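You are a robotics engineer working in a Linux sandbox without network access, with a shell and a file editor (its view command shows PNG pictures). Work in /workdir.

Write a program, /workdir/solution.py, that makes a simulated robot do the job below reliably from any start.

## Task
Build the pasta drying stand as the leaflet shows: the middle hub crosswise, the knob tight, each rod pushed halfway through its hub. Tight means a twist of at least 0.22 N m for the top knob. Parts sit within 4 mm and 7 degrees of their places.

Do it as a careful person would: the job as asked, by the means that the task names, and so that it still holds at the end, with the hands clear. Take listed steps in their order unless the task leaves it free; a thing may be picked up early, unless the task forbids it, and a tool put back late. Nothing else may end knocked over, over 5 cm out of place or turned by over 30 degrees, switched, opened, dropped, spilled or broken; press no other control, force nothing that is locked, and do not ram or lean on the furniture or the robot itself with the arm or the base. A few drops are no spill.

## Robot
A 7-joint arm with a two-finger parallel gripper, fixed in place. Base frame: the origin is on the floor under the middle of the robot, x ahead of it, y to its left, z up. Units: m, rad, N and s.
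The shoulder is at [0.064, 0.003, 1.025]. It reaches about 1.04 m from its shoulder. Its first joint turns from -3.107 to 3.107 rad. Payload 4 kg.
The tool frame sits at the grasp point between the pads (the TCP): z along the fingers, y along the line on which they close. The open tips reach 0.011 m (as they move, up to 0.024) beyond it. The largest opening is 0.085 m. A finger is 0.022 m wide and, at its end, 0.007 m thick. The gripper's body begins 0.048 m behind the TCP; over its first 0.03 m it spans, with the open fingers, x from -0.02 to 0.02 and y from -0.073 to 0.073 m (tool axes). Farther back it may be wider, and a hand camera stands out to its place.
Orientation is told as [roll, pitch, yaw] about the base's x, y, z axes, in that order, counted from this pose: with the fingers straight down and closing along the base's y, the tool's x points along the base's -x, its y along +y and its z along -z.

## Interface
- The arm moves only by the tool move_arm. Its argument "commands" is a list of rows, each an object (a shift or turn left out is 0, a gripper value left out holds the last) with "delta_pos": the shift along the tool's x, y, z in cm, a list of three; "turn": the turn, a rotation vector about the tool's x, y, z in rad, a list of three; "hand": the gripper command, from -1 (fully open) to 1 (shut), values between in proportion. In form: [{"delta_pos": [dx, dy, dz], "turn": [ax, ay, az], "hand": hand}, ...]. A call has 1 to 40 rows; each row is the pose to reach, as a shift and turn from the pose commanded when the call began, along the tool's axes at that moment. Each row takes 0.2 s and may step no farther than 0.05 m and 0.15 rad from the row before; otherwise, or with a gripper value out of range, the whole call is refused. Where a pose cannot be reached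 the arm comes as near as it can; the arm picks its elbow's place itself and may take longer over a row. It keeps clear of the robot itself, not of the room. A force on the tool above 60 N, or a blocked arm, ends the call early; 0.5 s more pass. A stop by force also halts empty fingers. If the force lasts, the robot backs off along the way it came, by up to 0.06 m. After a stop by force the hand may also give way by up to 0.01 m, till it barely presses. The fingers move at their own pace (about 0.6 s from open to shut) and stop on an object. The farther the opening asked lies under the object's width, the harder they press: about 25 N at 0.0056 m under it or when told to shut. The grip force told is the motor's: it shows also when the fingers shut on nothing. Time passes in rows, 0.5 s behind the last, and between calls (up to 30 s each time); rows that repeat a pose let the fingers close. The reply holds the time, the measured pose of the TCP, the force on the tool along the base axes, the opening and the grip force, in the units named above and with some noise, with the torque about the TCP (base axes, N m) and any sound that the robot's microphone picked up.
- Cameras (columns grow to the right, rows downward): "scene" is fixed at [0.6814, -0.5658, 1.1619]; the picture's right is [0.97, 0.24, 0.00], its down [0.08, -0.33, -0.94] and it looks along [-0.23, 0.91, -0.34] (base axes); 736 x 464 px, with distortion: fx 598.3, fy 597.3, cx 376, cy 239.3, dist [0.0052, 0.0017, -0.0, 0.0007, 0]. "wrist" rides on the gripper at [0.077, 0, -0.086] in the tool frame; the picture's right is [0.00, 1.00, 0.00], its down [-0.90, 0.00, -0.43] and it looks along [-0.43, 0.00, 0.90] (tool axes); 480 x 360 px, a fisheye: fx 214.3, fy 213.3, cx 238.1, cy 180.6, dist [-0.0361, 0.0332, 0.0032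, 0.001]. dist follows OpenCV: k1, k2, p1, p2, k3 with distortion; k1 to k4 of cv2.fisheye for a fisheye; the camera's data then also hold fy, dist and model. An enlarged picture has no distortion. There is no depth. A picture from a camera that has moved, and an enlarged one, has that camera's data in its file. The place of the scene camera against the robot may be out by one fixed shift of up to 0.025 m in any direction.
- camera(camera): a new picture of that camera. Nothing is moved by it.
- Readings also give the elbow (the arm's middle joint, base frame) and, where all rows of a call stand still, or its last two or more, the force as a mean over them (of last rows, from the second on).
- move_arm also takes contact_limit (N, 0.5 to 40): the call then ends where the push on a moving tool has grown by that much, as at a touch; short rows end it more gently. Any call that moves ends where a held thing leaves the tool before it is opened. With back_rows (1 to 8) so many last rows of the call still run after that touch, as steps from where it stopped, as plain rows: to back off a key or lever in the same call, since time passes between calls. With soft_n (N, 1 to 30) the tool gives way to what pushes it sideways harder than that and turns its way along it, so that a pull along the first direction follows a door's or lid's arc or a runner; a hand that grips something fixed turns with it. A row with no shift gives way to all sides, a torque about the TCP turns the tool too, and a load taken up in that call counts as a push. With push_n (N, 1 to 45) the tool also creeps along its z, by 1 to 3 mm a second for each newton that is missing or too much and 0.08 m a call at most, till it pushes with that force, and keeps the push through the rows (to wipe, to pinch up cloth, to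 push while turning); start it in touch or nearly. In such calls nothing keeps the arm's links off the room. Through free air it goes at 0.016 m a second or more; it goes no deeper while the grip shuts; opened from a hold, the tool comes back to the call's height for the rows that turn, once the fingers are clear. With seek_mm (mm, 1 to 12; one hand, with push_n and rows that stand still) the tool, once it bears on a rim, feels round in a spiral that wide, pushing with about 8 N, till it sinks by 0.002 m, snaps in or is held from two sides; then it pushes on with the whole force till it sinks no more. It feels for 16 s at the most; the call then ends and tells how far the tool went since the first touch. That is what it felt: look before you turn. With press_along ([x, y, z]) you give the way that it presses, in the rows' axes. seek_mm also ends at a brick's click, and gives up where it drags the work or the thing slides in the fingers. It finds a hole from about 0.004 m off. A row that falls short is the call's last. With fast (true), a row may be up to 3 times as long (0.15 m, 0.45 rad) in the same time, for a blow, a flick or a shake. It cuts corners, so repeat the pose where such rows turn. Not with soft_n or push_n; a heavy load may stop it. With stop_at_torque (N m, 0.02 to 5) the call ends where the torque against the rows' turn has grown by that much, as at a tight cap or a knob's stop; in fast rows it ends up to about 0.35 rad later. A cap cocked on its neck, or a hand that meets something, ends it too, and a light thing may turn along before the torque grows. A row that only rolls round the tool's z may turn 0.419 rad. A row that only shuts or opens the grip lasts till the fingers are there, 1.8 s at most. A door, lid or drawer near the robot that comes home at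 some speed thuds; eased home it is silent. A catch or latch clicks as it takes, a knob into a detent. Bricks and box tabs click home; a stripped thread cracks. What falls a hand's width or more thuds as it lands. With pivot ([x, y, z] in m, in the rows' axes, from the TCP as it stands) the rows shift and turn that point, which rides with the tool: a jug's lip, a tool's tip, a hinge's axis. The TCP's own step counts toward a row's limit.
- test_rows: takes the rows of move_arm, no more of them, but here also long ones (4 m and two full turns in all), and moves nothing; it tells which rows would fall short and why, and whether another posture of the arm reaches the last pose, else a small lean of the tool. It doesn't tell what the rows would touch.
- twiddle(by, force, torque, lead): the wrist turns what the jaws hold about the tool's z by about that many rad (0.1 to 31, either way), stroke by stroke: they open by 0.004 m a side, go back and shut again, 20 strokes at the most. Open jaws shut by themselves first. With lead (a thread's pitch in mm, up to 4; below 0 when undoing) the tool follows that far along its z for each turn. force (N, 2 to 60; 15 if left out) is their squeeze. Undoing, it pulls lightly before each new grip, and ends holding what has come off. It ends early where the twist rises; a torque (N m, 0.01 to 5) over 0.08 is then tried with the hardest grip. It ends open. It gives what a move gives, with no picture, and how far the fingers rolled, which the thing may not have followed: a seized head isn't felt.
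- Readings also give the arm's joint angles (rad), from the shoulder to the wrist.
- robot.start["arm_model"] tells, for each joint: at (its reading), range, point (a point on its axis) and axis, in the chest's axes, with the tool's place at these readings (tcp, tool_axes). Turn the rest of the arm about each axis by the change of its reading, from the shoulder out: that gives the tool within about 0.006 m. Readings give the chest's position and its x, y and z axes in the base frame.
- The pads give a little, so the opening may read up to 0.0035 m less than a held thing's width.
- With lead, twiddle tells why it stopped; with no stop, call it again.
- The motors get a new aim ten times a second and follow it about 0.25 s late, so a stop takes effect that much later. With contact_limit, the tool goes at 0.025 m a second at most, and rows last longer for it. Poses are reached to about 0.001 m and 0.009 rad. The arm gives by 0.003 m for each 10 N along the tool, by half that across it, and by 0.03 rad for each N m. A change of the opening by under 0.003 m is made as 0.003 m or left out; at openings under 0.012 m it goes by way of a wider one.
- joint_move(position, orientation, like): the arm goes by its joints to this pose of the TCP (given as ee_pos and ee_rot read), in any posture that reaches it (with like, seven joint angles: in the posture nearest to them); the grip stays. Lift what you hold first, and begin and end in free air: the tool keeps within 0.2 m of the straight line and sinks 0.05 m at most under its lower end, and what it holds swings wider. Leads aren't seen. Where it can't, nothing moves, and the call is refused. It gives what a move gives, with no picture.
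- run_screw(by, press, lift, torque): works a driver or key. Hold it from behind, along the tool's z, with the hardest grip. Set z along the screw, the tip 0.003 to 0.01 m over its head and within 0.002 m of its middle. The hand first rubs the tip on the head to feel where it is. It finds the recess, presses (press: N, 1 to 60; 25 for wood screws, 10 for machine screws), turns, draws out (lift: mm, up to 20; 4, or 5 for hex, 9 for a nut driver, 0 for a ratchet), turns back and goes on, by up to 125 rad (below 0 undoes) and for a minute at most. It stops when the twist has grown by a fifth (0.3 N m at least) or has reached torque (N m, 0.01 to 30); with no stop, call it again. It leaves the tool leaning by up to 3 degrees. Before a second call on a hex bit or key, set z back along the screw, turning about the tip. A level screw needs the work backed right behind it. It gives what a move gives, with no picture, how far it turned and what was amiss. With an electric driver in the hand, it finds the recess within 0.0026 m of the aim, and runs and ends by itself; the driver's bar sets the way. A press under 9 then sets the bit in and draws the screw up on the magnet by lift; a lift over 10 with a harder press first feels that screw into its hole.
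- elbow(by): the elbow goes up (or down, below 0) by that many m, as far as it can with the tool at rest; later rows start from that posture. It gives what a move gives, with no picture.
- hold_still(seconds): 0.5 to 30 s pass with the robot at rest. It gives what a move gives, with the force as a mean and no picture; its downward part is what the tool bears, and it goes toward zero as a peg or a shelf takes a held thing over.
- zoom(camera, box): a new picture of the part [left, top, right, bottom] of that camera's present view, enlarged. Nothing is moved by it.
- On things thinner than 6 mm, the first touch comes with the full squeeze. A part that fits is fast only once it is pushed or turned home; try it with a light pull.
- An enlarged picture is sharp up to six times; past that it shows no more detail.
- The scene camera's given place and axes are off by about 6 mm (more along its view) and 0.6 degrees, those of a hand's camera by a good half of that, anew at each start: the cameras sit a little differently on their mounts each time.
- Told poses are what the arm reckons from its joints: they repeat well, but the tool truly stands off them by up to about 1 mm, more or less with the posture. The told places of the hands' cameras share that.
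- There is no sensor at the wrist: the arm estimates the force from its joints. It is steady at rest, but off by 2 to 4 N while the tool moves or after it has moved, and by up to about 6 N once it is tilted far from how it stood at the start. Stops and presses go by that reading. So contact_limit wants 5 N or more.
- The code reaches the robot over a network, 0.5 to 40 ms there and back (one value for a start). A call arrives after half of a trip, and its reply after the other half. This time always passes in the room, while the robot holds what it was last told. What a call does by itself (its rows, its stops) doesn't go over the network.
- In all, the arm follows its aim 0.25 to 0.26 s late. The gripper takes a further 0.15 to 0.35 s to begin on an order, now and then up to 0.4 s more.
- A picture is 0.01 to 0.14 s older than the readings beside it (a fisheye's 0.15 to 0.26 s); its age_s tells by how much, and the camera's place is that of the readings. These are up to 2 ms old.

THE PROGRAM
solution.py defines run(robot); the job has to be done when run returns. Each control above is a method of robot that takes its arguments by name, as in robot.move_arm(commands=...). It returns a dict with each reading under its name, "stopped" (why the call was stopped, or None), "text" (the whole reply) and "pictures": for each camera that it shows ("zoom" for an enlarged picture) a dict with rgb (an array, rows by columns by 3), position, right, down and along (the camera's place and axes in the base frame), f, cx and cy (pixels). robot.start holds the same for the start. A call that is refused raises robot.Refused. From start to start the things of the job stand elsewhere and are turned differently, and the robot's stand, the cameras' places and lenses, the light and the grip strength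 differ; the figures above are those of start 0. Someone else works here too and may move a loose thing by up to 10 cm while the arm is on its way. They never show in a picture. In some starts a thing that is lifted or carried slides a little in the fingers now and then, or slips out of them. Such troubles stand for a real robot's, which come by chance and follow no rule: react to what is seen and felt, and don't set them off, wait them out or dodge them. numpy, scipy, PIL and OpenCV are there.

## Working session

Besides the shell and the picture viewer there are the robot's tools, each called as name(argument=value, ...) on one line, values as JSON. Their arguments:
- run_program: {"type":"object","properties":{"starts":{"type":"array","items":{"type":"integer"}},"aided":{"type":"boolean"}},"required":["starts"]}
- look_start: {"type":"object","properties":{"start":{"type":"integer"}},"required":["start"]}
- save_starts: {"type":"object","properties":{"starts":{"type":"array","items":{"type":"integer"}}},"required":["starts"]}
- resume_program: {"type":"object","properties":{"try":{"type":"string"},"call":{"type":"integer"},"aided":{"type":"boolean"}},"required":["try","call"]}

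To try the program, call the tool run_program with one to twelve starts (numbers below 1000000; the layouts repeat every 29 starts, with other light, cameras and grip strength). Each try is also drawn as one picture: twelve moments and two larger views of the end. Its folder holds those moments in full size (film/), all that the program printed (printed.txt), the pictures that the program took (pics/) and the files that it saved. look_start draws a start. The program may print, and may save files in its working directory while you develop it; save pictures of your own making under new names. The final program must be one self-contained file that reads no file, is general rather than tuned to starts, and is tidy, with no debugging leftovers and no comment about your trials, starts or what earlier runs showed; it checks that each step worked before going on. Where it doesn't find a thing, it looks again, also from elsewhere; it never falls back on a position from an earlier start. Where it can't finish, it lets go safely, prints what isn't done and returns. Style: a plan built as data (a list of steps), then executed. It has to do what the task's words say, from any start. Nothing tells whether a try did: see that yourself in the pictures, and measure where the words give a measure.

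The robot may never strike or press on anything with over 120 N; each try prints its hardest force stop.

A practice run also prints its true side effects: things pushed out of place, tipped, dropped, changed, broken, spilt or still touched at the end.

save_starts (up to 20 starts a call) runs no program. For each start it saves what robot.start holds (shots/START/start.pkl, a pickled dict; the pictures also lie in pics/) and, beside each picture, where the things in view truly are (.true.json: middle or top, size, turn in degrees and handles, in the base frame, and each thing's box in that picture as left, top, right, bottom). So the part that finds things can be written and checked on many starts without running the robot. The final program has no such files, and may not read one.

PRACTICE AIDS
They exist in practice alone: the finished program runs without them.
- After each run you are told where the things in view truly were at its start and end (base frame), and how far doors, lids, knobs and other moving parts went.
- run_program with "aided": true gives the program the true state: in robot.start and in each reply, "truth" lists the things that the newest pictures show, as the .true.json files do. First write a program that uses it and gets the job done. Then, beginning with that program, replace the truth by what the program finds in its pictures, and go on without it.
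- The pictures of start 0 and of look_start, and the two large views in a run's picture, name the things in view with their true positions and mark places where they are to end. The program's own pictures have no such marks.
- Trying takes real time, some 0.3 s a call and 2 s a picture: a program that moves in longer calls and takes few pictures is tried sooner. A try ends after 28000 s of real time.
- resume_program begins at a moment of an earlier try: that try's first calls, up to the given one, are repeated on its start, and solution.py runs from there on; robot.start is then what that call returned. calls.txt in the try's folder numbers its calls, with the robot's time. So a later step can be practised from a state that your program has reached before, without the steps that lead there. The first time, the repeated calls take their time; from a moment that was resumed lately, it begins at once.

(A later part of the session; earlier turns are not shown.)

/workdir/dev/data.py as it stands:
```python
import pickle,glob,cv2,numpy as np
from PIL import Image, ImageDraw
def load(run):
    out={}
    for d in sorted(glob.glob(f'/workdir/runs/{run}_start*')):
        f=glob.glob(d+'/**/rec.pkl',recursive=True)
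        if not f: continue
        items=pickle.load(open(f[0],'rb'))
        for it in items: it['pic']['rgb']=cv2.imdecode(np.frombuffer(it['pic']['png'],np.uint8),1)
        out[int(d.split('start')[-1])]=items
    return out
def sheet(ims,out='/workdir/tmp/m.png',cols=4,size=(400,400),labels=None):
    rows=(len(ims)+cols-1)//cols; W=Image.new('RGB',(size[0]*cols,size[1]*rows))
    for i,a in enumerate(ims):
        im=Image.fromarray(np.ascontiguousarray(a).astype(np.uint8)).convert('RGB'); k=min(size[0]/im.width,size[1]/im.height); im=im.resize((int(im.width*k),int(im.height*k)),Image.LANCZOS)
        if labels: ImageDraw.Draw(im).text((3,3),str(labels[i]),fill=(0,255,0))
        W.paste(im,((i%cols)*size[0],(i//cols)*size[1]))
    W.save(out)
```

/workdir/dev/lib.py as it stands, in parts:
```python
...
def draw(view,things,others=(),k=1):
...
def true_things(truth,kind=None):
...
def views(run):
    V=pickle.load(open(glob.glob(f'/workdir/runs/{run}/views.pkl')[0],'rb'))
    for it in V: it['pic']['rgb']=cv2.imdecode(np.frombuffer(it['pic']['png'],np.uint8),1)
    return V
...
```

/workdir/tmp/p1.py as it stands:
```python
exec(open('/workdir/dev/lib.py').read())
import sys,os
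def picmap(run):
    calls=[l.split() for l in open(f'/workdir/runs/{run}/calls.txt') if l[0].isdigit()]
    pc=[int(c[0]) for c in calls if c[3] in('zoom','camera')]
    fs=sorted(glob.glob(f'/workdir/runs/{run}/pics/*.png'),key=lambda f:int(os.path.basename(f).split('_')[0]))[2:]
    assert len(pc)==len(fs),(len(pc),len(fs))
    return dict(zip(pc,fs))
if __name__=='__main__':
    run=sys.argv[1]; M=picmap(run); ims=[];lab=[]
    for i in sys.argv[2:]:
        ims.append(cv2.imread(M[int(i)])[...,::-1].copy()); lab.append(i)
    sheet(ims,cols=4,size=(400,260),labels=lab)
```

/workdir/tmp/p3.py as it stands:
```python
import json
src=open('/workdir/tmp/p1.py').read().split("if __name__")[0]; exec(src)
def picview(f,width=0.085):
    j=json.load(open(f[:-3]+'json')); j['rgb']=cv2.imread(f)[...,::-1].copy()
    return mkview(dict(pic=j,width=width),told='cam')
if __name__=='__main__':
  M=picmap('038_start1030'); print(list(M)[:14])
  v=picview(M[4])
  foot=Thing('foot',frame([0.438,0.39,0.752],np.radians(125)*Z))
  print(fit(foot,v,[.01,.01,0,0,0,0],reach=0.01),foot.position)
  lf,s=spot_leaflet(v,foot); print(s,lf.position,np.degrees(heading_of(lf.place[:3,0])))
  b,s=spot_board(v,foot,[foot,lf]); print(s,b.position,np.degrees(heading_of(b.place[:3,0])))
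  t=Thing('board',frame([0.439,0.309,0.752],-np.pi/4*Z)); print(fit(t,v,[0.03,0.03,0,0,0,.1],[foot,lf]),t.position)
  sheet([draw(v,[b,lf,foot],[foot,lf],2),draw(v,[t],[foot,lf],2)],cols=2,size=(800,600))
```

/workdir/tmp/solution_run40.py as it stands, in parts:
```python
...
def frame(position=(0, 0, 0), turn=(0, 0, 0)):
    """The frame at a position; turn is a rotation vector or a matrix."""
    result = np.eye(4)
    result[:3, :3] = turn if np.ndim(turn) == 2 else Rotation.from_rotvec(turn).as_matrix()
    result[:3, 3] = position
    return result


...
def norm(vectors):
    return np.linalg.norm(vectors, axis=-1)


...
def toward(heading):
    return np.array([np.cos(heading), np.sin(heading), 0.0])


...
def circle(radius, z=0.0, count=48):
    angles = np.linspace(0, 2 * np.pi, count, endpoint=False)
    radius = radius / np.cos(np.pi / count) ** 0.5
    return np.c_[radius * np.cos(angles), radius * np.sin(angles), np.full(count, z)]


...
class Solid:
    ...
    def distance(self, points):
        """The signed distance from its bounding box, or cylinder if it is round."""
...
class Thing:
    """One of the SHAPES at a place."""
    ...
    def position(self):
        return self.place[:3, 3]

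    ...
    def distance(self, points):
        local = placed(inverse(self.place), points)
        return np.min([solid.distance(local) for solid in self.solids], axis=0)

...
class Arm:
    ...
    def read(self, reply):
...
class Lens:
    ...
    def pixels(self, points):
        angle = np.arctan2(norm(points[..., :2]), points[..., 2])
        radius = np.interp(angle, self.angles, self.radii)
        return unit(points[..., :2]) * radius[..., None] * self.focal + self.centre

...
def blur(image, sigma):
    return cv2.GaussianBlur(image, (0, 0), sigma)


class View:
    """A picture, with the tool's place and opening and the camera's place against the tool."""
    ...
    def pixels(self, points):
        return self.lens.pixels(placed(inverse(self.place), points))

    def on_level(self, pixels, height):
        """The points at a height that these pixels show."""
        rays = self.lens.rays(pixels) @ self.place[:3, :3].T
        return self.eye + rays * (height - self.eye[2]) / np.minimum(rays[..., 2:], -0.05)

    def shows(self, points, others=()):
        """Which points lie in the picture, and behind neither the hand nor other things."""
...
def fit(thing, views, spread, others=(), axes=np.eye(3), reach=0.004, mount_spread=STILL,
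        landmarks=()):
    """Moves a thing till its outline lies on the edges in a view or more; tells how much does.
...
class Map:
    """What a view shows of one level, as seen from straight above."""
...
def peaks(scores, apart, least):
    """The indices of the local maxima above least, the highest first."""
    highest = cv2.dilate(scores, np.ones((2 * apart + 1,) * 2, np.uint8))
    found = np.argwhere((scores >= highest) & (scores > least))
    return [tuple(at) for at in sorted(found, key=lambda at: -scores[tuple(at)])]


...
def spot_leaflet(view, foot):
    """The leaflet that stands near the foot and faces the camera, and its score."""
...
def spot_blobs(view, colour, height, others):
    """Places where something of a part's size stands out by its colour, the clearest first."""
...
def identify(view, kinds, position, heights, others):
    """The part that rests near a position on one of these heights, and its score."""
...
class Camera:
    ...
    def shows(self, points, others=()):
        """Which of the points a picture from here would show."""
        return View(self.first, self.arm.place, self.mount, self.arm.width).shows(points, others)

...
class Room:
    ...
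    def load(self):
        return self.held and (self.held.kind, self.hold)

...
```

View /workdir/tmp/m.png

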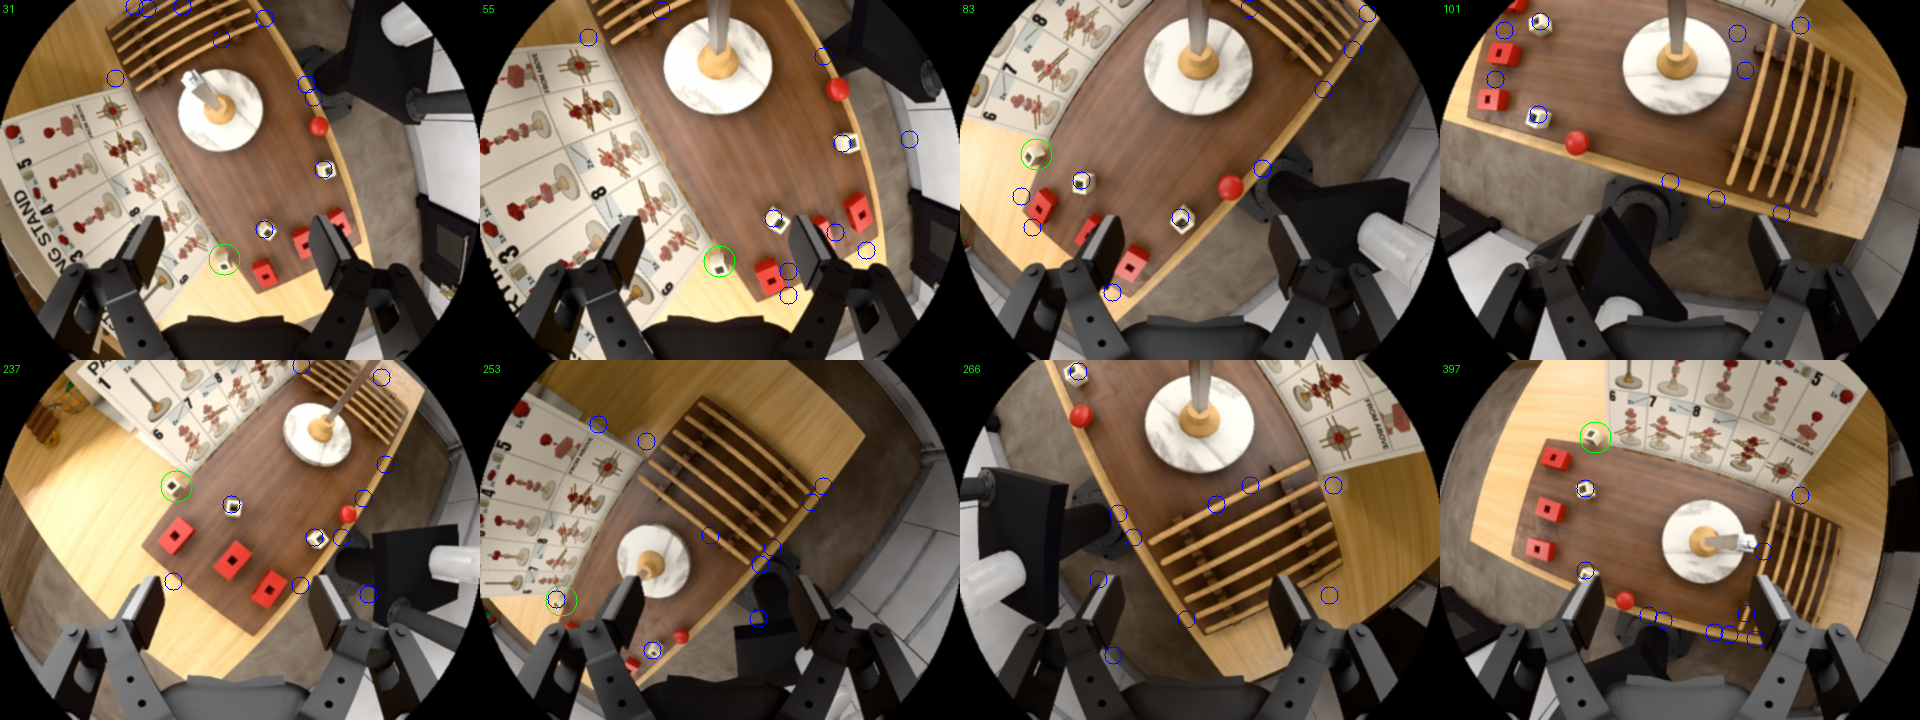

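```bash
cd /workdir && cat > tmp/c2.py <<'E'
exec(open('/workdir/tmp/p3.py').read().split("if __name__=='__main__':\n  M=")[0])
run='040_start1045'; M=picmap(run)
foot=Thing('foot',frame([0.402,0.373,0.752],np.radians(-126)*Z))
lf=spot_leaflet(picview(M[4]),foot)[0]
target=np.array([0.302,0.695,0.758])
ims=[];lab=[]
for c,f in M.items():
    if c>420 or c<30 or 'zoom' not in f: continue
    v=picview(f); p=v.pixels(target)
    if norm((p-v.lens.size/2)/v.lens.size)>0.25 or v.lens.focal[0]<500: continue
    part,s=identify(v,['collar'],v.on_level(v.lens.size/2,0.774),[0.752,0.740],[foot,lf])
    t=Thing('collar',frame(target,np.radians(-142)*Z)); st=fit(t,v,[.005,.005,.002,0,0,.1],[foot,lf],reach=0.006)
    print(c, v.lens.size, round(s,2), part and (part.position-target)*1000, 'from truth', round(st,2), (t.position-target)*1000)
    ims.append(draw(v,[t],[foot,lf]));lab.append(str(c))
sheet(ims[:12],cols=4,size=(400,400),labels=lab[:12])
for n in range(29):
    T=json.load(open(f'/workdir/shots/{n}/pics/000_scene.true.json'))['things']
    low=[(t['name'],t['centre']) for t in T if t['name'] in('collar','hub','top knob') and t['centre'][2]<0.762]
    if low: print(n,low)
E
python3 tmp/c2.py
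```

```text
258 [480 480] 0.26 [-12.27  25.84   7.15] from truth 0.21 [ 2.08  1.02 -0.01]
1 [('collar', [0.302, 0.695, 0.758])]
8 [('collar', [0.361, 0.593, 0.753])]
22 [('collar', [0.376, 0.631, 0.758])]
```

View /workdir/tmp/m.png

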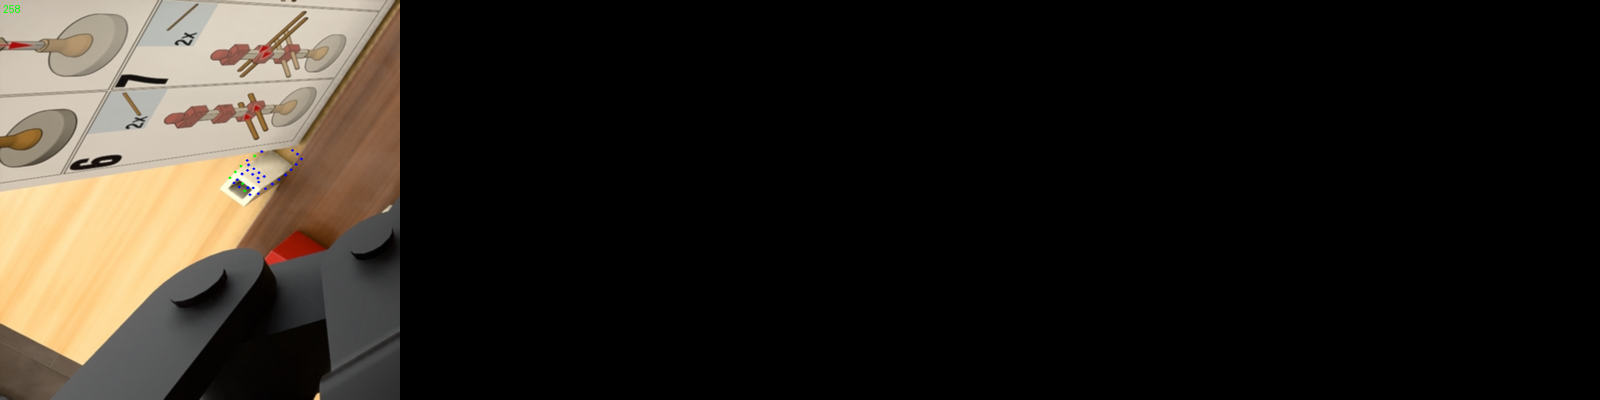

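```bash
cd /workdir && python3 - <<'E'
import glob,os,re
for d in sorted(glob.glob('runs/*_start*')):
    n=int(d.split('start')[1]); r=int(os.path.basename(d)[:3])
    if r<20 or not os.path.exists(d+'/calls.txt'): continue
    calls=[l.split() for l in open(d+'/calls.txt') if l[0].isdigit()]
    cams=[int(c[0]) for c in calls if c[3]=='camera']
    tw=[int(c[0]) for c in calls if c[3]=='twiddle']
    before=[c for c in cams if not tw or c<tw[0]]
    if n%29 in (1,8,22) or len(before)>5: print(d,n%29,len(before),before[:12],os.path.exists(d+'/views.pkl'), len(glob.glob(d+'/pics/*')))
E
```

```text
runs/021_start118 2 20 [4, 27, 53, 64, 68, 79, 86, 91, 98, 103, 114, 120] True 148
runs/021_start124 8 8 [4, 28, 54, 72, 89, 107, 121, 137] True 478
runs/021_start125 9 21 [4, 29, 52, 62, 74, 82, 93, 101, 108, 115, 120, 131] True 192
runs/024_start11 11 19 [4, 27, 47, 53, 59, 68, 74, 82, 96, 120, 139, 163] True 440
runs/024_start118 2 23 [4, 27, 53, 64, 68, 78, 88, 92, 97, 103, 108, 119] True 440
runs/024_start20 20 8 [4, 29, 49, 55, 59, 67, 76, 80] True 108
runs/025_start124 8 1 [4] True 18
runs/026_start126 10 6 [4, 31, 51, 61, 68, 168] True 338
runs/027_start118 2 6 [4, 27, 56, 78, 94, 149] True 854
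runs/027_start12 12 6 [4, 30, 59, 75, 182, 188] True 356
runs/027_start14 14 6 [4, 29, 52, 60, 66, 111] True 494
runs/027_start143 27 6 [4, 28, 58, 85, 100, 115] True 458
runs/030_start100 13 76 [4, 31, 50, 55, 62, 241, 256, 274, 281, 296, 311, 315] True 330
runs/030_start118 2 6 [4, 33, 55, 75, 91, 268] True 346
runs/030_start124 8 5 [4, 29, 52, 65, 233] True 326
runs/030_start18 18 8 [4, 37, 58, 73, 259, 262, 267, 292] True 332
runs/030_start22 22 8 [4, 33, 51, 59, 258, 274, 293, 300] True 318
runs/030_start24 24 15 [4, 32, 48, 56, 248, 263, 281, 288, 303, 321, 328, 343] True 182
runs/031_start41 12 9 [4, 33, 55, 68, 119, 124, 227, 239, 255] True 878
runs/032_start59 1 20 [4, 33, 57, 83, 97, 113, 230, 298, 332, 346, 361, 376] True 442
runs/032_start61 3 16 [4, 35, 53, 62, 81, 95, 150, 254, 268, 284, 302, 316] True 338
runs/032_start62 4 21 [4, 33, 48, 55, 60, 110, 115, 167, 181, 195, 211, 225] True 490
runs/032_start67 9 9 [4, 33, 50, 60, 83, 133, 222, 237, 281] True 134
runs/032_start68 10 9 [4, 33, 52, 60, 120, 134, 166, 169, 173] True 136
runs/032_start71 13 10 [4, 31, 47, 55, 74, 88, 163, 215, 221, 371] True 370
runs/032_start85 27 18 [4, 29, 53, 72, 126, 140, 154, 170, 185, 201, 220, 234] True 478
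runs/033_start59 1 10 [4, 33, 54, 81, 95, 153, 205, 259, 342, 416] True 398
runs/033_start61 3 12 [4, 35, 55, 64, 89, 103, 125, 212, 227, 236, 250, 260] True 200
runs/033_start65 7 15 [4, 32, 56, 72, 80, 99, 113, 175, 235, 288, 321, 327] True 206
runs/033_start67 9 92 [4, 33, 50, 59, 71, 119, 180, 193, 208, 224, 238, 252] True 1958
runs/033_start68 10 11 [4, 33, 52, 60, 83, 133, 143, 192, 243, 339, 406] True 258
runs/033_start85 27 103 [4, 29, 53, 73, 104, 155, 176, 228, 242, 257, 273, 289] True 2214
runs/034_start119 3 15 [4, 36, 52, 61, 89, 93, 100, 112, 124, 139, 155, 172] True 190
runs/034_start14 14 48 [4, 35, 52, 60, 69, 94, 98, 105, 113, 124, 138, 154] True 854
runs/034_start24 24 23 [4, 32, 48, 56, 83, 88, 94, 103, 117, 131, 147, 163] True 358
runs/034_start61 3 16 [4, 35, 55, 64, 86, 91, 101, 110, 124, 138, 154, 168] True 222
runs/034_start67 9 16 [4, 33, 48, 58, 86, 91, 97, 107, 122, 136, 152, 169] True 222
runs/034_start85 27 23 [4, 29, 53, 72, 106, 110, 116, 125, 140, 154, 170, 187] True 426
runs/035_start204 1 6 [4, 33, 52, 67, 75, 81] True 348
runs/035_start206 3 8 [4, 36, 53, 59, 66, 78, 82, 221] True 338
runs/035_start207 4 6 [4, 30, 44, 51, 61, 68] True 316
runs/035_start210 7 7 [4, 34, 58, 74, 80, 92, 98] True 364
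runs/035_start211 8 7 [4, 31, 54, 65, 72, 84, 96] True 382
runs/035_start212 9 7 [4, 33, 53, 60, 68, 78, 83] True 334
runs/035_start213 10 7 [4, 33, 50, 64, 76, 85, 124] True 366
runs/035_start223 20 7 [4, 33, 54, 69, 76, 83, 91] True 344
runs/035_start227 24 10 [4, 36, 58, 77, 95, 116, 133, 146, 161, 277] True 480
runs/035_start230 27 7 [4, 29, 54, 67, 74, 82, 91] True 394
runs/035_start231 28 8 [4, 33, 58, 68, 74, 83, 89, 270] True 366
runs/036_start207 4 7 [4, 30, 43, 50, 61, 69, 118] True 324
runs/036_start216 13 6 [4, 32, 47, 63, 74, 80] True 342
runs/036_start236 4 8 [4, 30, 44, 55, 63, 77, 85, 94] True 352
runs/036_start245 13 6 [4, 31, 46, 62, 80, 87] True 352
runs/036_start265 4 8 [4, 30, 45, 55, 64, 78, 85, 239] True 362
runs/036_start274 13 7 [4, 30, 43, 51, 62, 70, 136] True 348
runs/036_start303 13 6 [4, 31, 46, 63, 74, 82] True 356
runs/037_start1015 0 6 [4, 33, 50, 58, 66, 72] False 344
runs/037_start1016 1 6 [4, 33, 52, 69, 77, 86] False 346
runs/037_start1017 2 8 [4, 33, 55, 63, 67, 77, 84, 214] False 344
runs/037_start1018 3 7 [4, 32, 48, 54, 59, 72, 77] False 320
runs/037_start1020 5 7 [4, 34, 56, 62, 68, 78, 90] False 350
runs/037_start1021 6 9 [4, 33, 54, 67, 73, 84, 89, 140, 216] False 352
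runs/037_start1022 7 7 [4, 32, 55, 73, 93, 118, 134] False 446
runs/037_start1023 8 13 [4, 29, 52, 69, 85, 107, 126, 141, 157, 176, 190, 204] False 556
runs/037_start1025 10 8 [4, 32, 49, 58, 64, 75, 81, 142] False 338
runs/037_start1026 11 6 [4, 34, 48, 55, 65, 76] False 326
runs/037_start1027 12 8 [4, 33, 48, 57, 62, 73, 83, 187] False 348
runs/038_start1029 14 10 [4, 36, 48, 64, 80, 101, 108, 161, 240, 287] False 400
runs/038_start1030 15 164 [4, 36, 55, 73, 99, 123, 147, 161, 176, 192, 208, 222] False 3926
runs/038_start1031 16 8 [4, 35, 57, 76, 92, 112, 118, 319] False 422
runs/038_start1032 17 7 [4, 35, 52, 57, 69, 78, 258] False 4182
runs/038_start1033 18 7 [4, 33, 54, 71, 81, 93, 101] False 374
runs/038_start1035 20 6 [4, 34, 52, 67, 75, 87] False 346
runs/038_start1036 21 9 [4, 36, 57, 75, 90, 104, 120, 133, 147] False 444
runs/038_start1037 22 7 [4, 33, 49, 54, 60, 70, 81] False 332
runs/038_start1038 23 7 [4, 33, 48, 54, 63, 76, 178] False 340
runs/038_start1039 24 9 [4, 36, 57, 64, 72, 83, 91, 206, 283] False 402
runs/039_start1032 17 6 [4, 35, 50, 56, 68, 76] True 342
runs/039_start210 7 7 [4, 34, 57, 74, 81, 92, 98] True 374
runs/039_start213 10 6 [4, 33, 52, 66, 73, 82] True 356
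runs/039_start230 27 7 [4, 29, 53, 67, 75, 84, 93] True 394
runs/039_start310 20 6 [4, 35, 50, 64, 72, 82] True 354
runs/039_start311 21 6 [4, 32, 53, 79, 96, 101] True 396
runs/039_start312 22 7 [4, 35, 58, 63, 69, 79, 91] True 386
runs/039_start313 23 7 [4, 34, 49, 56, 66, 76, 169] True 344
runs/039_start314 24 6 [4, 36, 49, 63, 75, 80] True 342
runs/039_start315 25 7 [4, 33, 50, 60, 69, 74, 85] True 322
runs/039_start316 26 8 [4, 35, 51, 58, 66, 76, 82, 131] True 386
runs/040_start1040 25 6 [4, 33, 47, 62, 67, 75] False 336
runs/040_start1041 26 7 [4, 35, 51, 57, 64, 76, 82] False 346
runs/040_start1042 27 7 [4, 29, 51, 63, 71, 79, 91] False 394
runs/040_start1043 28 8 [4, 33, 56, 66, 71, 82, 87, 261] False 358
runs/040_start1044 0 7 [4, 33, 51, 58, 64, 71, 78] False 350
runs/040_start1045 1 32 [4, 31, 55, 83, 101, 118, 133, 150, 168, 181, 195, 207] False 950
runs/040_start1046 2 7 [4, 33, 50, 56, 62, 74, 83] False 352
runs/040_start1047 3 7 [4, 36, 57, 73, 86, 103, 112] False 402
runs/040_start1048 4 7 [4, 30, 43, 49, 61, 68, 77] False 336
runs/040_start1049 5 6 [4, 35, 56, 81, 88, 100] False 392
runs/040_start1050 6 7 [4, 33, 51, 71, 89, 100, 111] False 414
runs/040_start1051 7 6 [4, 36, 59, 75, 95, 100] False 384
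```

```bash
cd /workdir && cat > tmp/c3.py <<'E'
# dataset of wide views with a collar that is off the board or on the foot
exec(open('/workdir/tmp/p3.py').read().split("if __name__=='__main__':\n  M=")[0])
out=[]
def layout(n): return json.load(open(f'/workdir/shots/{n%29}/pics/000_scene.true.json'))['things']
for d in sorted(glob.glob('/workdir/runs/*_start*')):
    run=os.path.basename(d); n=int(run.split('start')[1]); r=int(run[:3])
    if r<27: continue
    T=layout(n); rods=true_things(T,'rod'); c=np.mean([x.position for x in rods],0); b=c-0.27*toward(-np.pi/4); b[2]=0.752
    board=Thing('board',frame(b,-np.pi/4*Z)); l=b+0.165*toward(np.pi/4); l[2]=0.7455
    lf=Thing('leaflet',frame(l,-np.pi/4*Z)@frame(turn=-0.523*X))
    if os.path.exists(d+'/views.pkl'):
        try: V=pickle.load(open(d+'/views.pkl','rb'))
        except Exception: continue
        k=0
        for i,it in enumerate(V):
            if it['name']!='wrist' or it['pic'].get('model')!='fisheye' or i==0 or not it['truth']: continue
            th=true_things(it['truth']); foot=[t for t in th if t.kind=='foot']
            if not foot: continue
            odd=[t for t in th if t.kind=='collar' and (t.position[2]<0.762 or 0.78<t.position[2]<0.80)]
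            if not odd or k>=6: continue
            k+=1; it['pic']['rgb']=cv2.imdecode(np.frombuffer(it['pic'].pop('png'),np.uint8),1)
            out.append(dict(run=run,i=i,pic=it['pic'],place=it['place'],mount=it['mount'],width=it['width'],things=[(t.kind,t.place) for t in th],odd=odd[0].place,board=board.place,lf=lf.place))
    elif n%29 in (1,8,22):
        M=picmap(run); th=true_things(T); odd=[t for t in th if t.kind=='collar' and t.position[2]<0.762]
        calls=[l.split() for l in open(d+'/calls.txt') if l[0].isdigit()]
        cams=[int(c[0]) for c in calls if c[3]=='camera'][1:25]
        cams=[c for c,p in zip(cams,[cams[0]]+cams) if c-p<32 and c<400]
        for c in cams:
            v=picview(M[c]); j=json.load(open(M[c][:-3]+'json')); j['rgb']=cv2.imread(M[c])[...,::-1].copy()
            out.append(dict(run=run,i=c,pic=j,place=v.tool,mount=v.mount,width=v.width,things=[(t.kind,t.place) for t in th],odd=odd[0].place,board=board.place,lf=lf.place))
pickle.dump(out,open('/workdir/tmp/odd.pkl','wb'))
from collections import Counter
print(len(out),Counter((o['run'],round(o['odd'][2,3],3)) for o in out))
E
timeout 550 python3 tmp/c3.py
```

```text
149 Counter({('040_start1045', np.float64(0.758)): 24, ('037_start1023', np.float64(0.753)): 11, ('032_start61', np.float64(0.792)): 6, ('032_start62', np.float64(0.792)): 6, ('033_start59', np.float64(0.758)): 6, ('033_start61', np.float64(0.792)): 6, ('033_start67', np.float64(0.795)): 6, ('033_start85', np.float64(0.792)): 6, ('034_start119', np.float64(0.792)): 6, ('034_start14', np.float64(0.792)): 6, ('034_start24', np.float64(0.792)): 6, ('034_start61', np.float64(0.792)): 6, ('034_start67', np.float64(0.792)): 6, ('034_start85', np.float64(0.787)): 6, ('035_start211', np.float64(0.753)): 6, ('038_start1037',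 np.float64(0.758)): 6, ('039_start312', np.float64(0.758)): 6, ('032_start59', np.float64(0.758)): 5, ('035_start204', np.float64(0.758)): 5, ('037_start1016', np.float64(0.758)): 5, ('030_start124', np.float64(0.753)): 3, ('030_start22', np.float64(0.758)): 3, ('033_start65', np.float64(0.787)): 2, ('032_start59', np.float64(0.792)): 1})
```

```bash
cd /workdir && cat > tmp/c4.py <<'E'
exec(open('/workdir/dev/lib.py').read())
D=pickle.load(open('/workdir/tmp/odd.pkl','rb'))
def load(o):
    v=View(o['pic'],o['place'],o['mount'],o['width']); th=[Thing(k,p) for k,p in o['things']]; odd=Thing('collar',o['odd'])
    rest=[t for t in th if norm(t.position-odd.position)>0.001]+[Thing('leaflet',o['lf'])]
    return v,odd,rest,Thing('board',o['board'])
def rank(spots,v,odd,rest,board):
    known=[t for t in rest if t.kind in('collar','hub','knob')]
    spots=[s for s in spots if board.distance(s)<0.2]
    at=v.on_level(v.pixels(odd.position),0.774)
    for i,s in enumerate(spots):
        if norm((s-at)[:2])<0.025: return i
    return 99
if __name__=='__main__':
  ims=[];lab=[]
  for o in D:
    if o['odd'][2,3]>0.77 and '034' not in o['run']: continue
    v,odd,rest,board=load(o)
    if v.shows(odd.corners,rest).mean()<0.7: continue
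    p=v.pixels(odd.position).astype(int); im=np.pad(np.clip(v.rgb,0,255).astype(np.uint8),((50,50),(50,50),(0,0)))[p[1]:p[1]+100,p[0]:p[0]+100]
    alike=[t for t in rest if t.solids[0].colour=='pale']
    r=rank(spot_blobs(v,'pale',0.774,alike),v,odd,rest,board)
    ims.append(im);lab.append('%s %d r%d'%(o['run'].split('start')[1],o['i'],r))
  print(len(ims)); sheet(ims[:96],cols=12,size=(160,160),labels=lab[:96])
E
python3 tmp/c4.py
```

```text
85
```

View /workdir/tmp/m.png

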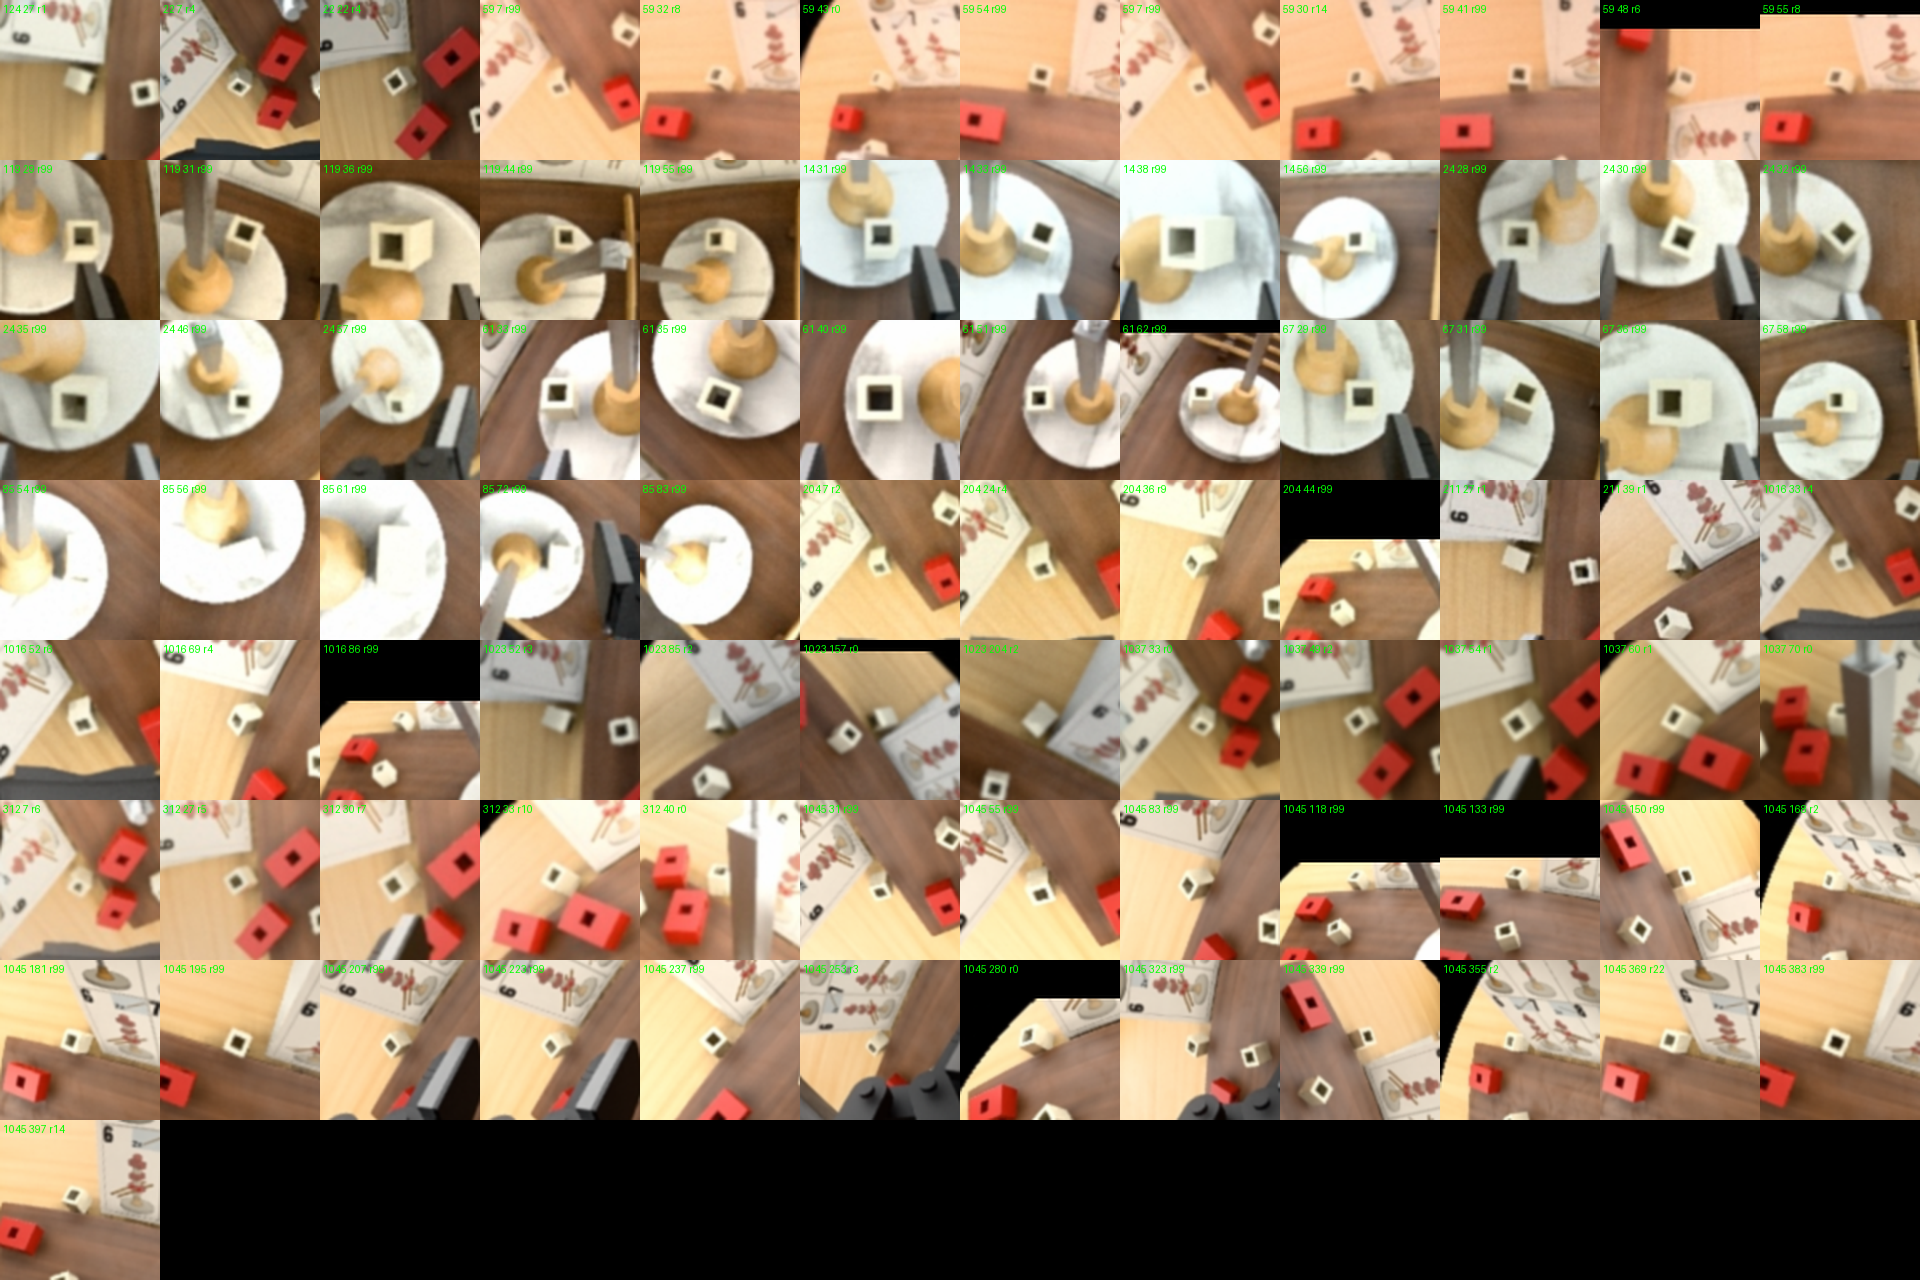

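```bash
cd /workdir && cat > tmp/c5.py <<'E'
exec(open('/workdir/tmp/c4.py').read().split("if __name__")[0])
def spot_bores(view, height, others, cell=0.002, rad=5, sig=1, k=0, least=0.1):
    above = Map(view, height, cell, others)
    light = blur(above.tints["light"], sig)
    rim = np.sort([np.roll(light, at, (0, 1)) for at in np.round(circle(rad, count=12)[:, :2]).astype(int)], axis=0)
    scores = (rim[k] - light) * above.seen
    P = peaks(scores, 5, least)
    return [above.points[at] for at in P]
from multiprocessing import Pool
VAR=[dict(),dict(rad=6),dict(k=1),dict(cell=0.003,rad=3.6,sig=0.7),dict(least=0.05)]
def one(o):
    v,odd,rest,board=load(o)
    if v.shows(odd.corners,rest).mean()<0.7: return None
    alike=[t for t in rest if t.solids[0].colour=='pale']
    r=[rank(spot_blobs(v,'pale',0.774,alike),v,odd,rest,board)]; n=[]
    for var in VAR:
        s=spot_bores(v,0.785,[t for t in rest if t.kind!='foot'],**var)
        s=[v.on_level(v.pixels(x),0.774) for x in s]
        r.append(rank(s,v,odd,rest,board)); n.append(sum(board.distance(x)<0.2 for x in s))
    return o['run'],o['i'],round(o['odd'][2,3],3),r,n
with Pool(4) as p: R=[x for x in p.map(one,D) if x]
for x in R: print(*x)
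A=np.array([x[3] for x in R]); print(len(A),(A<3).sum(0),(A<6).sum(0),(A<10).sum(0), np.mean([x[4] for x in R],0))
E
nproc; timeout 550 python3 tmp/c5.py | awk 'NR%2==1 || /^1[0-9][0-9] /' | cut -c1-110
```

```text
2
030_start124 27 0.753 [1, 2, 2, 0, 2, 2] [np.int64(10), np.int64(11), np.int64(14), np.int64(5), np.int64(22)]
030_start22 22 0.758 [4, 0, 0, 0, 0, 0] [np.int64(5), np.int64(4), np.int64(11), np.int64(4), np.int64(14)]
032_start59 32 0.758 [8, 2, 2, 2, 2, 2] [np.int64(20), np.int64(22), np.int64(28), np.int64(21), np.int64(32)]
032_start59 54 0.758 [99, 2, 2, 2, 2, 2] [np.int64(13), np.int64(18), np.int64(21), np.int64(8), np.int64(24)]
032_start61 65 0.792 [99, 0, 0, 0, 0, 0] [np.int64(22), np.int64(24), np.int64(28), np.int64(17), np.int64(32)
032_start61 87 0.792 [99, 0, 0, 0, 0, 0] [np.int64(13), np.int64(19), np.int64(21), np.int64(7), np.int64(27)]
032_start61 109 0.792 [99, 0, 0, 0, 0, 0] [np.int64(18), np.int64(22), np.int64(24), np.int64(16), np.int64(30
032_start62 40 0.792 [99, 0, 0, 0, 0, 0] [np.int64(8), np.int64(9), np.int64(15), np.int64(8), np.int64(12)]
032_start62 72 0.792 [99, 2, 1, 2, 2, 2] [np.int64(25), np.int64(26), np.int64(34), np.int64(24), np.int64(33)
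032_start62 94 0.792 [99, 0, 0, 0, 0, 0] [np.int64(10), np.int64(12), np.int64(15), np.int64(10), np.int64(16)
033_start59 30 0.758 [14, 0, 1, 0, 1, 0] [np.int64(20), np.int64(24), np.int64(23), np.int64(18), np.int64(29)
033_start59 48 0.758 [6, 1, 2, 1, 2, 1] [np.int64(17), np.int64(18), np.int64(24), np.int64(11), np.int64(25)]
033_start61 33 0.792 [99, 0, 0, 0, 0, 0] [np.int64(22), np.int64(23), np.int64(25), np.int64(17), np.int64(36)
033_start61 51 0.792 [99, 0, 0, 0, 0, 0] [np.int64(18), np.int64(22), np.int64(28), np.int64(14), np.int64(33)
033_start61 76 0.792 [99, 99, 99, 99, 99, 99] [np.int64(4), np.int64(3), np.int64(4), np.int64(2), np.int64(8)
033_start65 58 0.787 [99, 99, 99, 99, 99, 99] [np.int64(15), np.int64(21), np.int64(25), np.int64(12), np.int6
033_start67 77 0.795 [99, 99, 99, 99, 99, 99] [np.int64(20), np.int64(24), np.int64(28), np.int64(17), np.int6
033_start85 83 0.792 [99, 0, 0, 0, 0, 0] [np.int64(17), np.int64(25), np.int64(27), np.int64(16), np.int64(33)
033_start85 116 0.792 [99, 0, 0, 0, 0, 0] [np.int64(10), np.int64(12), np.int64(17), np.int64(9), np.int64(23)
034_start119 31 0.792 [99, 0, 0, 0, 0, 0] [np.int64(9), np.int64(8), np.int64(17), np.int64(8), np.int64(16)]
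034_start119 44 0.792 [99, 0, 0, 0, 0, 0] [np.int64(14), np.int64(17), np.int64(27), np.int64(16), np.int64(30
034_start14 31 0.792 [99, 0, 0, 0, 0, 0] [np.int64(10), np.int64(11), np.int64(12), np.int64(4), np.int64(18)]
034_start14 38 0.792 [99, 0, 0, 0, 0, 0] [np.int64(8), np.int64(9), np.int64(16), np.int64(7), np.int64(15)]
034_start24 28 0.792 [99, 0, 0, 0, 0, 0] [np.int64(7), np.int64(9), np.int64(17), np.int64(6), np.int64(18)]
034_start24 32 0.792 [99, 0, 0, 0, 0, 0] [np.int64(13), np.int64(14), np.int64(20), np.int64(11), np.int64(21)
034_start24 46 0.792 [99, 0, 0, 0, 0, 0] [np.int64(20), np.int64(19), np.int64(30), np.int64(17), np.int64(27)
034_start61 33 0.792 [99, 0, 0, 0, 0, 0] [np.int64(21), np.int64(20), np.int64(24), np.int64(14), np.int64(28)
034_start61 40 0.792 [99, 0, 0, 0, 0, 0] [np.int64(17), np.int64(19), np.int64(25), np.int64(12), np.int64(23)
034_start61 62 0.792 [99, 0, 0, 0, 0, 0] [np.int64(11), np.int64(17), np.int64(20), np.int64(11), np.int64(26)
034_start67 31 0.792 [99, 0, 0, 0, 0, 0] [np.int64(19), np.int64(21), np.int64(30), np.int64(13), np.int64(36)
034_start67 58 0.792 [99, 0, 0, 0, 0, 0] [np.int64(12), np.int64(22), np.int64(24), np.int64(10), np.int64(33)
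034_start85 56 0.787 [99, 3, 3, 4, 2, 3] [np.int64(10), np.int64(11), np.int64(16), np.int64(8), np.int64(22)]
034_start85 72 0.787 [99, 4, 5, 3, 1, 4] [np.int64(11), np.int64(13), np.int64(24), np.int64(9), np.int64(29)]
035_start204 7 0.758 [2, 3, 3, 3, 3, 3] [np.int64(20), np.int64(22), np.int64(24), np.int64(13), np.int64(28)]
035_start204 36 0.758 [9, 1, 1, 3, 1, 1] [np.int64(12), np.int64(13), np.int64(16), np.int64(11), np.int64(25)
035_start211 27 0.753 [1, 5, 3, 6, 3, 5] [np.int64(11), np.int64(13), np.int64(20), np.int64(10), np.int64(27)
037_start1016 33 0.758 [4, 3, 4, 5, 4, 3] [np.int64(17), np.int64(18), np.int64(23), np.int64(15), np.int64(25
037_start1016 69 0.758 [4, 0, 0, 1, 1, 0] [np.int64(8), np.int64(9), np.int64(17), np.int64(6), np.int64(17)]
037_start1023 52 0.753 [3, 3, 3, 3, 3, 3] [np.int64(6), np.int64(8), np.int64(11), np.int64(5), np.int64(16)]
037_start1023 157 0.753 [0, 0, 0, 0, 0, 0] [np.int64(12), np.int64(13), np.int64(21), np.int64(11), np.int64(1
038_start1037 33 0.758 [0, 0, 1, 0, 0, 0] [np.int64(16), np.int64(17), np.int64(23), np.int64(14), np.int64(22
038_start1037 54 0.758 [1, 0, 0, 0, 0, 0] [np.int64(4), np.int64(6), np.int64(11), np.int64(4), np.int64(10)]
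038_start1037 70 0.758 [0, 99, 99, 99, 99, 99] [np.int64(7), np.int64(8), np.int64(13), np.int64(4), np.int64(
039_start312 27 0.758 [5, 0, 0, 0, 0, 0] [np.int64(4), np.int64(4), np.int64(8), np.int64(4), np.int64(8)]
039_start312 33 0.758 [10, 0, 0, 0, 0, 0] [np.int64(16), np.int64(17), np.int64(20), np.int64(13), np.int64(25
040_start1045 31 0.758 [99, 0, 0, 0, 0, 0] [np.int64(20), np.int64(28), np.int64(25), np.int64(18), np.int64(4
040_start1045 83 0.758 [99, 0, 0, 15, 9, 0] [np.int64(15), np.int64(17), np.int64(22), np.int64(14), np.int64(
040_start1045 133 0.758 [99, 99, 99, 18, 0, 33] [np.int64(23), np.int64(28), np.int64(35), np.int64(22), np.in
040_start1045 168 0.758 [2, 99, 99, 99, 99, 99] [np.int64(13), np.int64(21), np.int64(21), np.int64(12), np.in
040_start1045 195 0.758 [99, 0, 0, 0, 0, 0] [np.int64(5), np.int64(5), np.int64(9), np.int64(2), np.int64(10)]
040_start1045 223 0.758 [99, 2, 2, 3, 2, 2] [np.int64(21), np.int64(28), np.int64(29), np.int64(17), np.int64(
040_start1045 253 0.758 [3, 99, 99, 99, 99, 99] [np.int64(19), np.int64(24), np.int64(28), np.int64(16), np.in
040_start1045 323 0.758 [99, 99, 99, 27, 99, 34] [np.int64(23), np.int64(27), np.int64(30), np.int64(22), np.i
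040_start1045 355 0.758 [2, 99, 99, 99, 99, 99] [np.int64(13), np.int64(14), np.int64(19), np.int64(8), np.int
040_start1045 383 0.758 [99, 0, 0, 0, 0, 0] [np.int64(5), np.int64(5), np.int64(8), np.int64(3), np.int64(10)]
110 [17 83 83 80 86 83] [25 90 90 88 90 90] [32 90 90 89 91 90] [13.91 16.7  21.2  11.74 25.5 ]
```

```bash
cd /workdir && cat > tmp/c6.py <<'E'
# dataset of zooms with an off-board collar near their middle
exec(open('/workdir/tmp/p3.py').read().split("if __name__=='__main__':\n  M=")[0])
out=[]
def layout(n): return json.load(open(f'/workdir/shots/{n%29}/pics/000_scene.true.json'))['things']
for d in sorted(glob.glob('/workdir/runs/*_start*')):
    run=os.path.basename(d); n=int(run.split('start')[1]); r=int(run[:3])
    if r<27 or n%29 not in (1,8,22): continue
    T=layout(n); rods=true_things(T,'rod'); c=np.mean([x.position for x in rods],0); b=c-0.27*toward(-np.pi/4); b[2]=0.752
    board=Thing('board',frame(b,-np.pi/4*Z)); l=b+0.165*toward(np.pi/4); l[2]=0.7455
    lf=Thing('leaflet',frame(l,-np.pi/4*Z)@frame(turn=-0.523*X))
    th=true_things(T); odd=[t for t in th if t.kind=='collar' and t.position[2]<0.762][0]
    def near(v):
        c=v.on_level(v.lens.size/2,odd.position[2]); return norm(c-odd.position)<0.045 and v.lens.size[0]/v.lens.focal[0]*norm(v.eye-c)<0.3
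    if os.path.exists(d+'/views.pkl'):
        for i,it in enumerate(views(run)):
            if it['name']!='wrist' or it['pic'].get('model')=='fisheye' or not it['truth']: continue
            if not any(norm(t.position-odd.position)<0.003 for t in true_things(it['truth'],'collar')): continue
            v=View(it['pic'],it['place'],it['mount'],it['width'])
            if near(v): out.append(dict(run=run,i=i,pic=it['pic'],place=it['place'],mount=it['mount'],width=it['width'],things=[(t.kind,t.place) for t in true_things(it['truth'])],odd=odd.place,board=board.place,lf=lf.place))
    else:
        for c,f in picmap(run).items():
            if 'zoom' not in f or c<30 or c>(600 if n==1045 else 300): continue
            v=picview(f)
            if near(v):
                j=json.load(open(f[:-3]+'json')); j['rgb']=cv2.imread(f)[...,::-1].copy()
                out.append(dict(run=run,i=c,pic=j,place=v.tool,mount=v.mount,width=v.width,things=[(t.kind,t.place) for t in th],odd=odd.place,board=board.place,lf=lf.place))
pickle.dump(out,open('/workdir/tmp/oddz.pkl','wb')); print(len(out))
E
timeout 550 python3 tmp/c6.py
cat > tmp/c7.py <<'E'
exec(open('/workdir/tmp/c4.py').read().split("if __name__")[0])
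D=pickle.load(open('/workdir/tmp/oddz.pkl','rb')); ims=[];lab=[]
for o in D:
    v,odd,rest,board=load(o); rest=[t for t in rest if t.kind!='rod']; res=[]
    at=v.on_level(v.pixels(odd.position),0.774)
    for fake in (0,1):
        others=rest+([Thing('foot',frame(at-0.03*Z))] if fake else [])
        if fake: others[-1].hides=lambda p,e,m=0: np.zeros(len(p),bool)
        part,s=identify(v,['collar'],at+[0.008,-0.006,0],[0.752,0.740],others)
        res.append('%.2f %s'%(s,part and np.round((part.position-odd.position)*1000)))
        if not fake: ims.append(draw(v,[part] if part else [],rest)); lab.append('%s %d %.2f'%(o['run'].split('start')[1],o['i'],s))
    print(o['run'],o['i'],'%.2f'%v.shows(odd.corners,rest).mean(),*res,sep=' | ')
sheet(ims,cols=8,size=(240,240),labels=lab)
E
timeout 500 python3 tmp/c7.py
```

```text
22
030_start124 | 33 | 1.00 | 0.77 [-1. -1. -0.] | 0.77 [-1. -1. -0.]
030_start124 | 50 | 1.00 | 0.90 [ 0. -1. -0.] | 0.90 [ 0. -1. -0.]
030_start22 | 17 | 1.00 | 0.89 [ 0.  1. -0.] | 0.89 [ 0.  1. -0.]
030_start22 | 42 | 1.00 | 0.98 [-0. -0.  1.] | 0.98 [-0. -0.  1.]
032_start59 | 21 | 1.00 | 0.81 [ 1.  2. -0.] | 0.81 [ 1.  2. -0.]
032_start59 | 66 | 1.00 | 0.98 [0. 1. 1.] | 0.98 [0. 1. 1.]
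033_start59 | 18 | 1.00 | 0.80 [ 0.  1. -0.] | 0.81 [0. 1. 0.]
033_start59 | 57 | 1.00 | 0.98 [1. 1. 1.] | 0.98 [1. 1. 1.]
035_start204 | 17 | 1.00 | 0.77 [-1. -0. -0.] | 0.77 [-1. -0. -0.]
035_start204 | 63 | 1.00 | 0.98 [-0.  1. -0.] | 0.98 [-0.  1. -0.]
035_start211 | 31 | 1.00 | 0.93 [ 2.  0. -0.] | 0.93 [ 2.  0. -0.]
035_start211 | 72 | 1.00 | 0.92 [ 2.  0. -0.] | 0.92 [ 2.  0. -0.]
037_start1016 | 44 | 1.00 | 0.72 [-2. -9. -0.] | 0.73 [-2. -9. -1.]
037_start1016 | 218 | 1.00 | 0.94 [ 3. -1. -3.] | 0.94 [ 3. -1. -3.]
037_start1023 | 58 | 1.00 | 0.52 [13.  6.  0.] | 0.87 [3. 1. 0.]
037_start1023 | 191 | 0.50 | 0.00 [-1.  4.  0.] | 0.00 [-1.  4. -0.]
037_start1023 | 207 | 1.00 | 0.99 [-0.  3.  1.] | 0.99 [-0.  3.  1.]
038_start1037 | 40 | 1.00 | 0.83 [-3. -2. -0.] | 0.83 [-3. -2. -0.]
038_start1037 | 208 | 1.00 | 0.96 [-0. -0.  1.] | 0.96 [-0. -0.  1.]
039_start312 | 20 | 1.00 | 0.82 [-0.  1. -0.] | 0.82 [-0.  1. -0.]
039_start312 | 67 | 1.00 | 0.95 [ 0. -0.  1.] | 0.95 [ 0. -0.  1.]
040_start1045 | 550 | 1.00 | 0.82 [-3.  2.  2.] | 0.82 [-3.  2.  2.]
```

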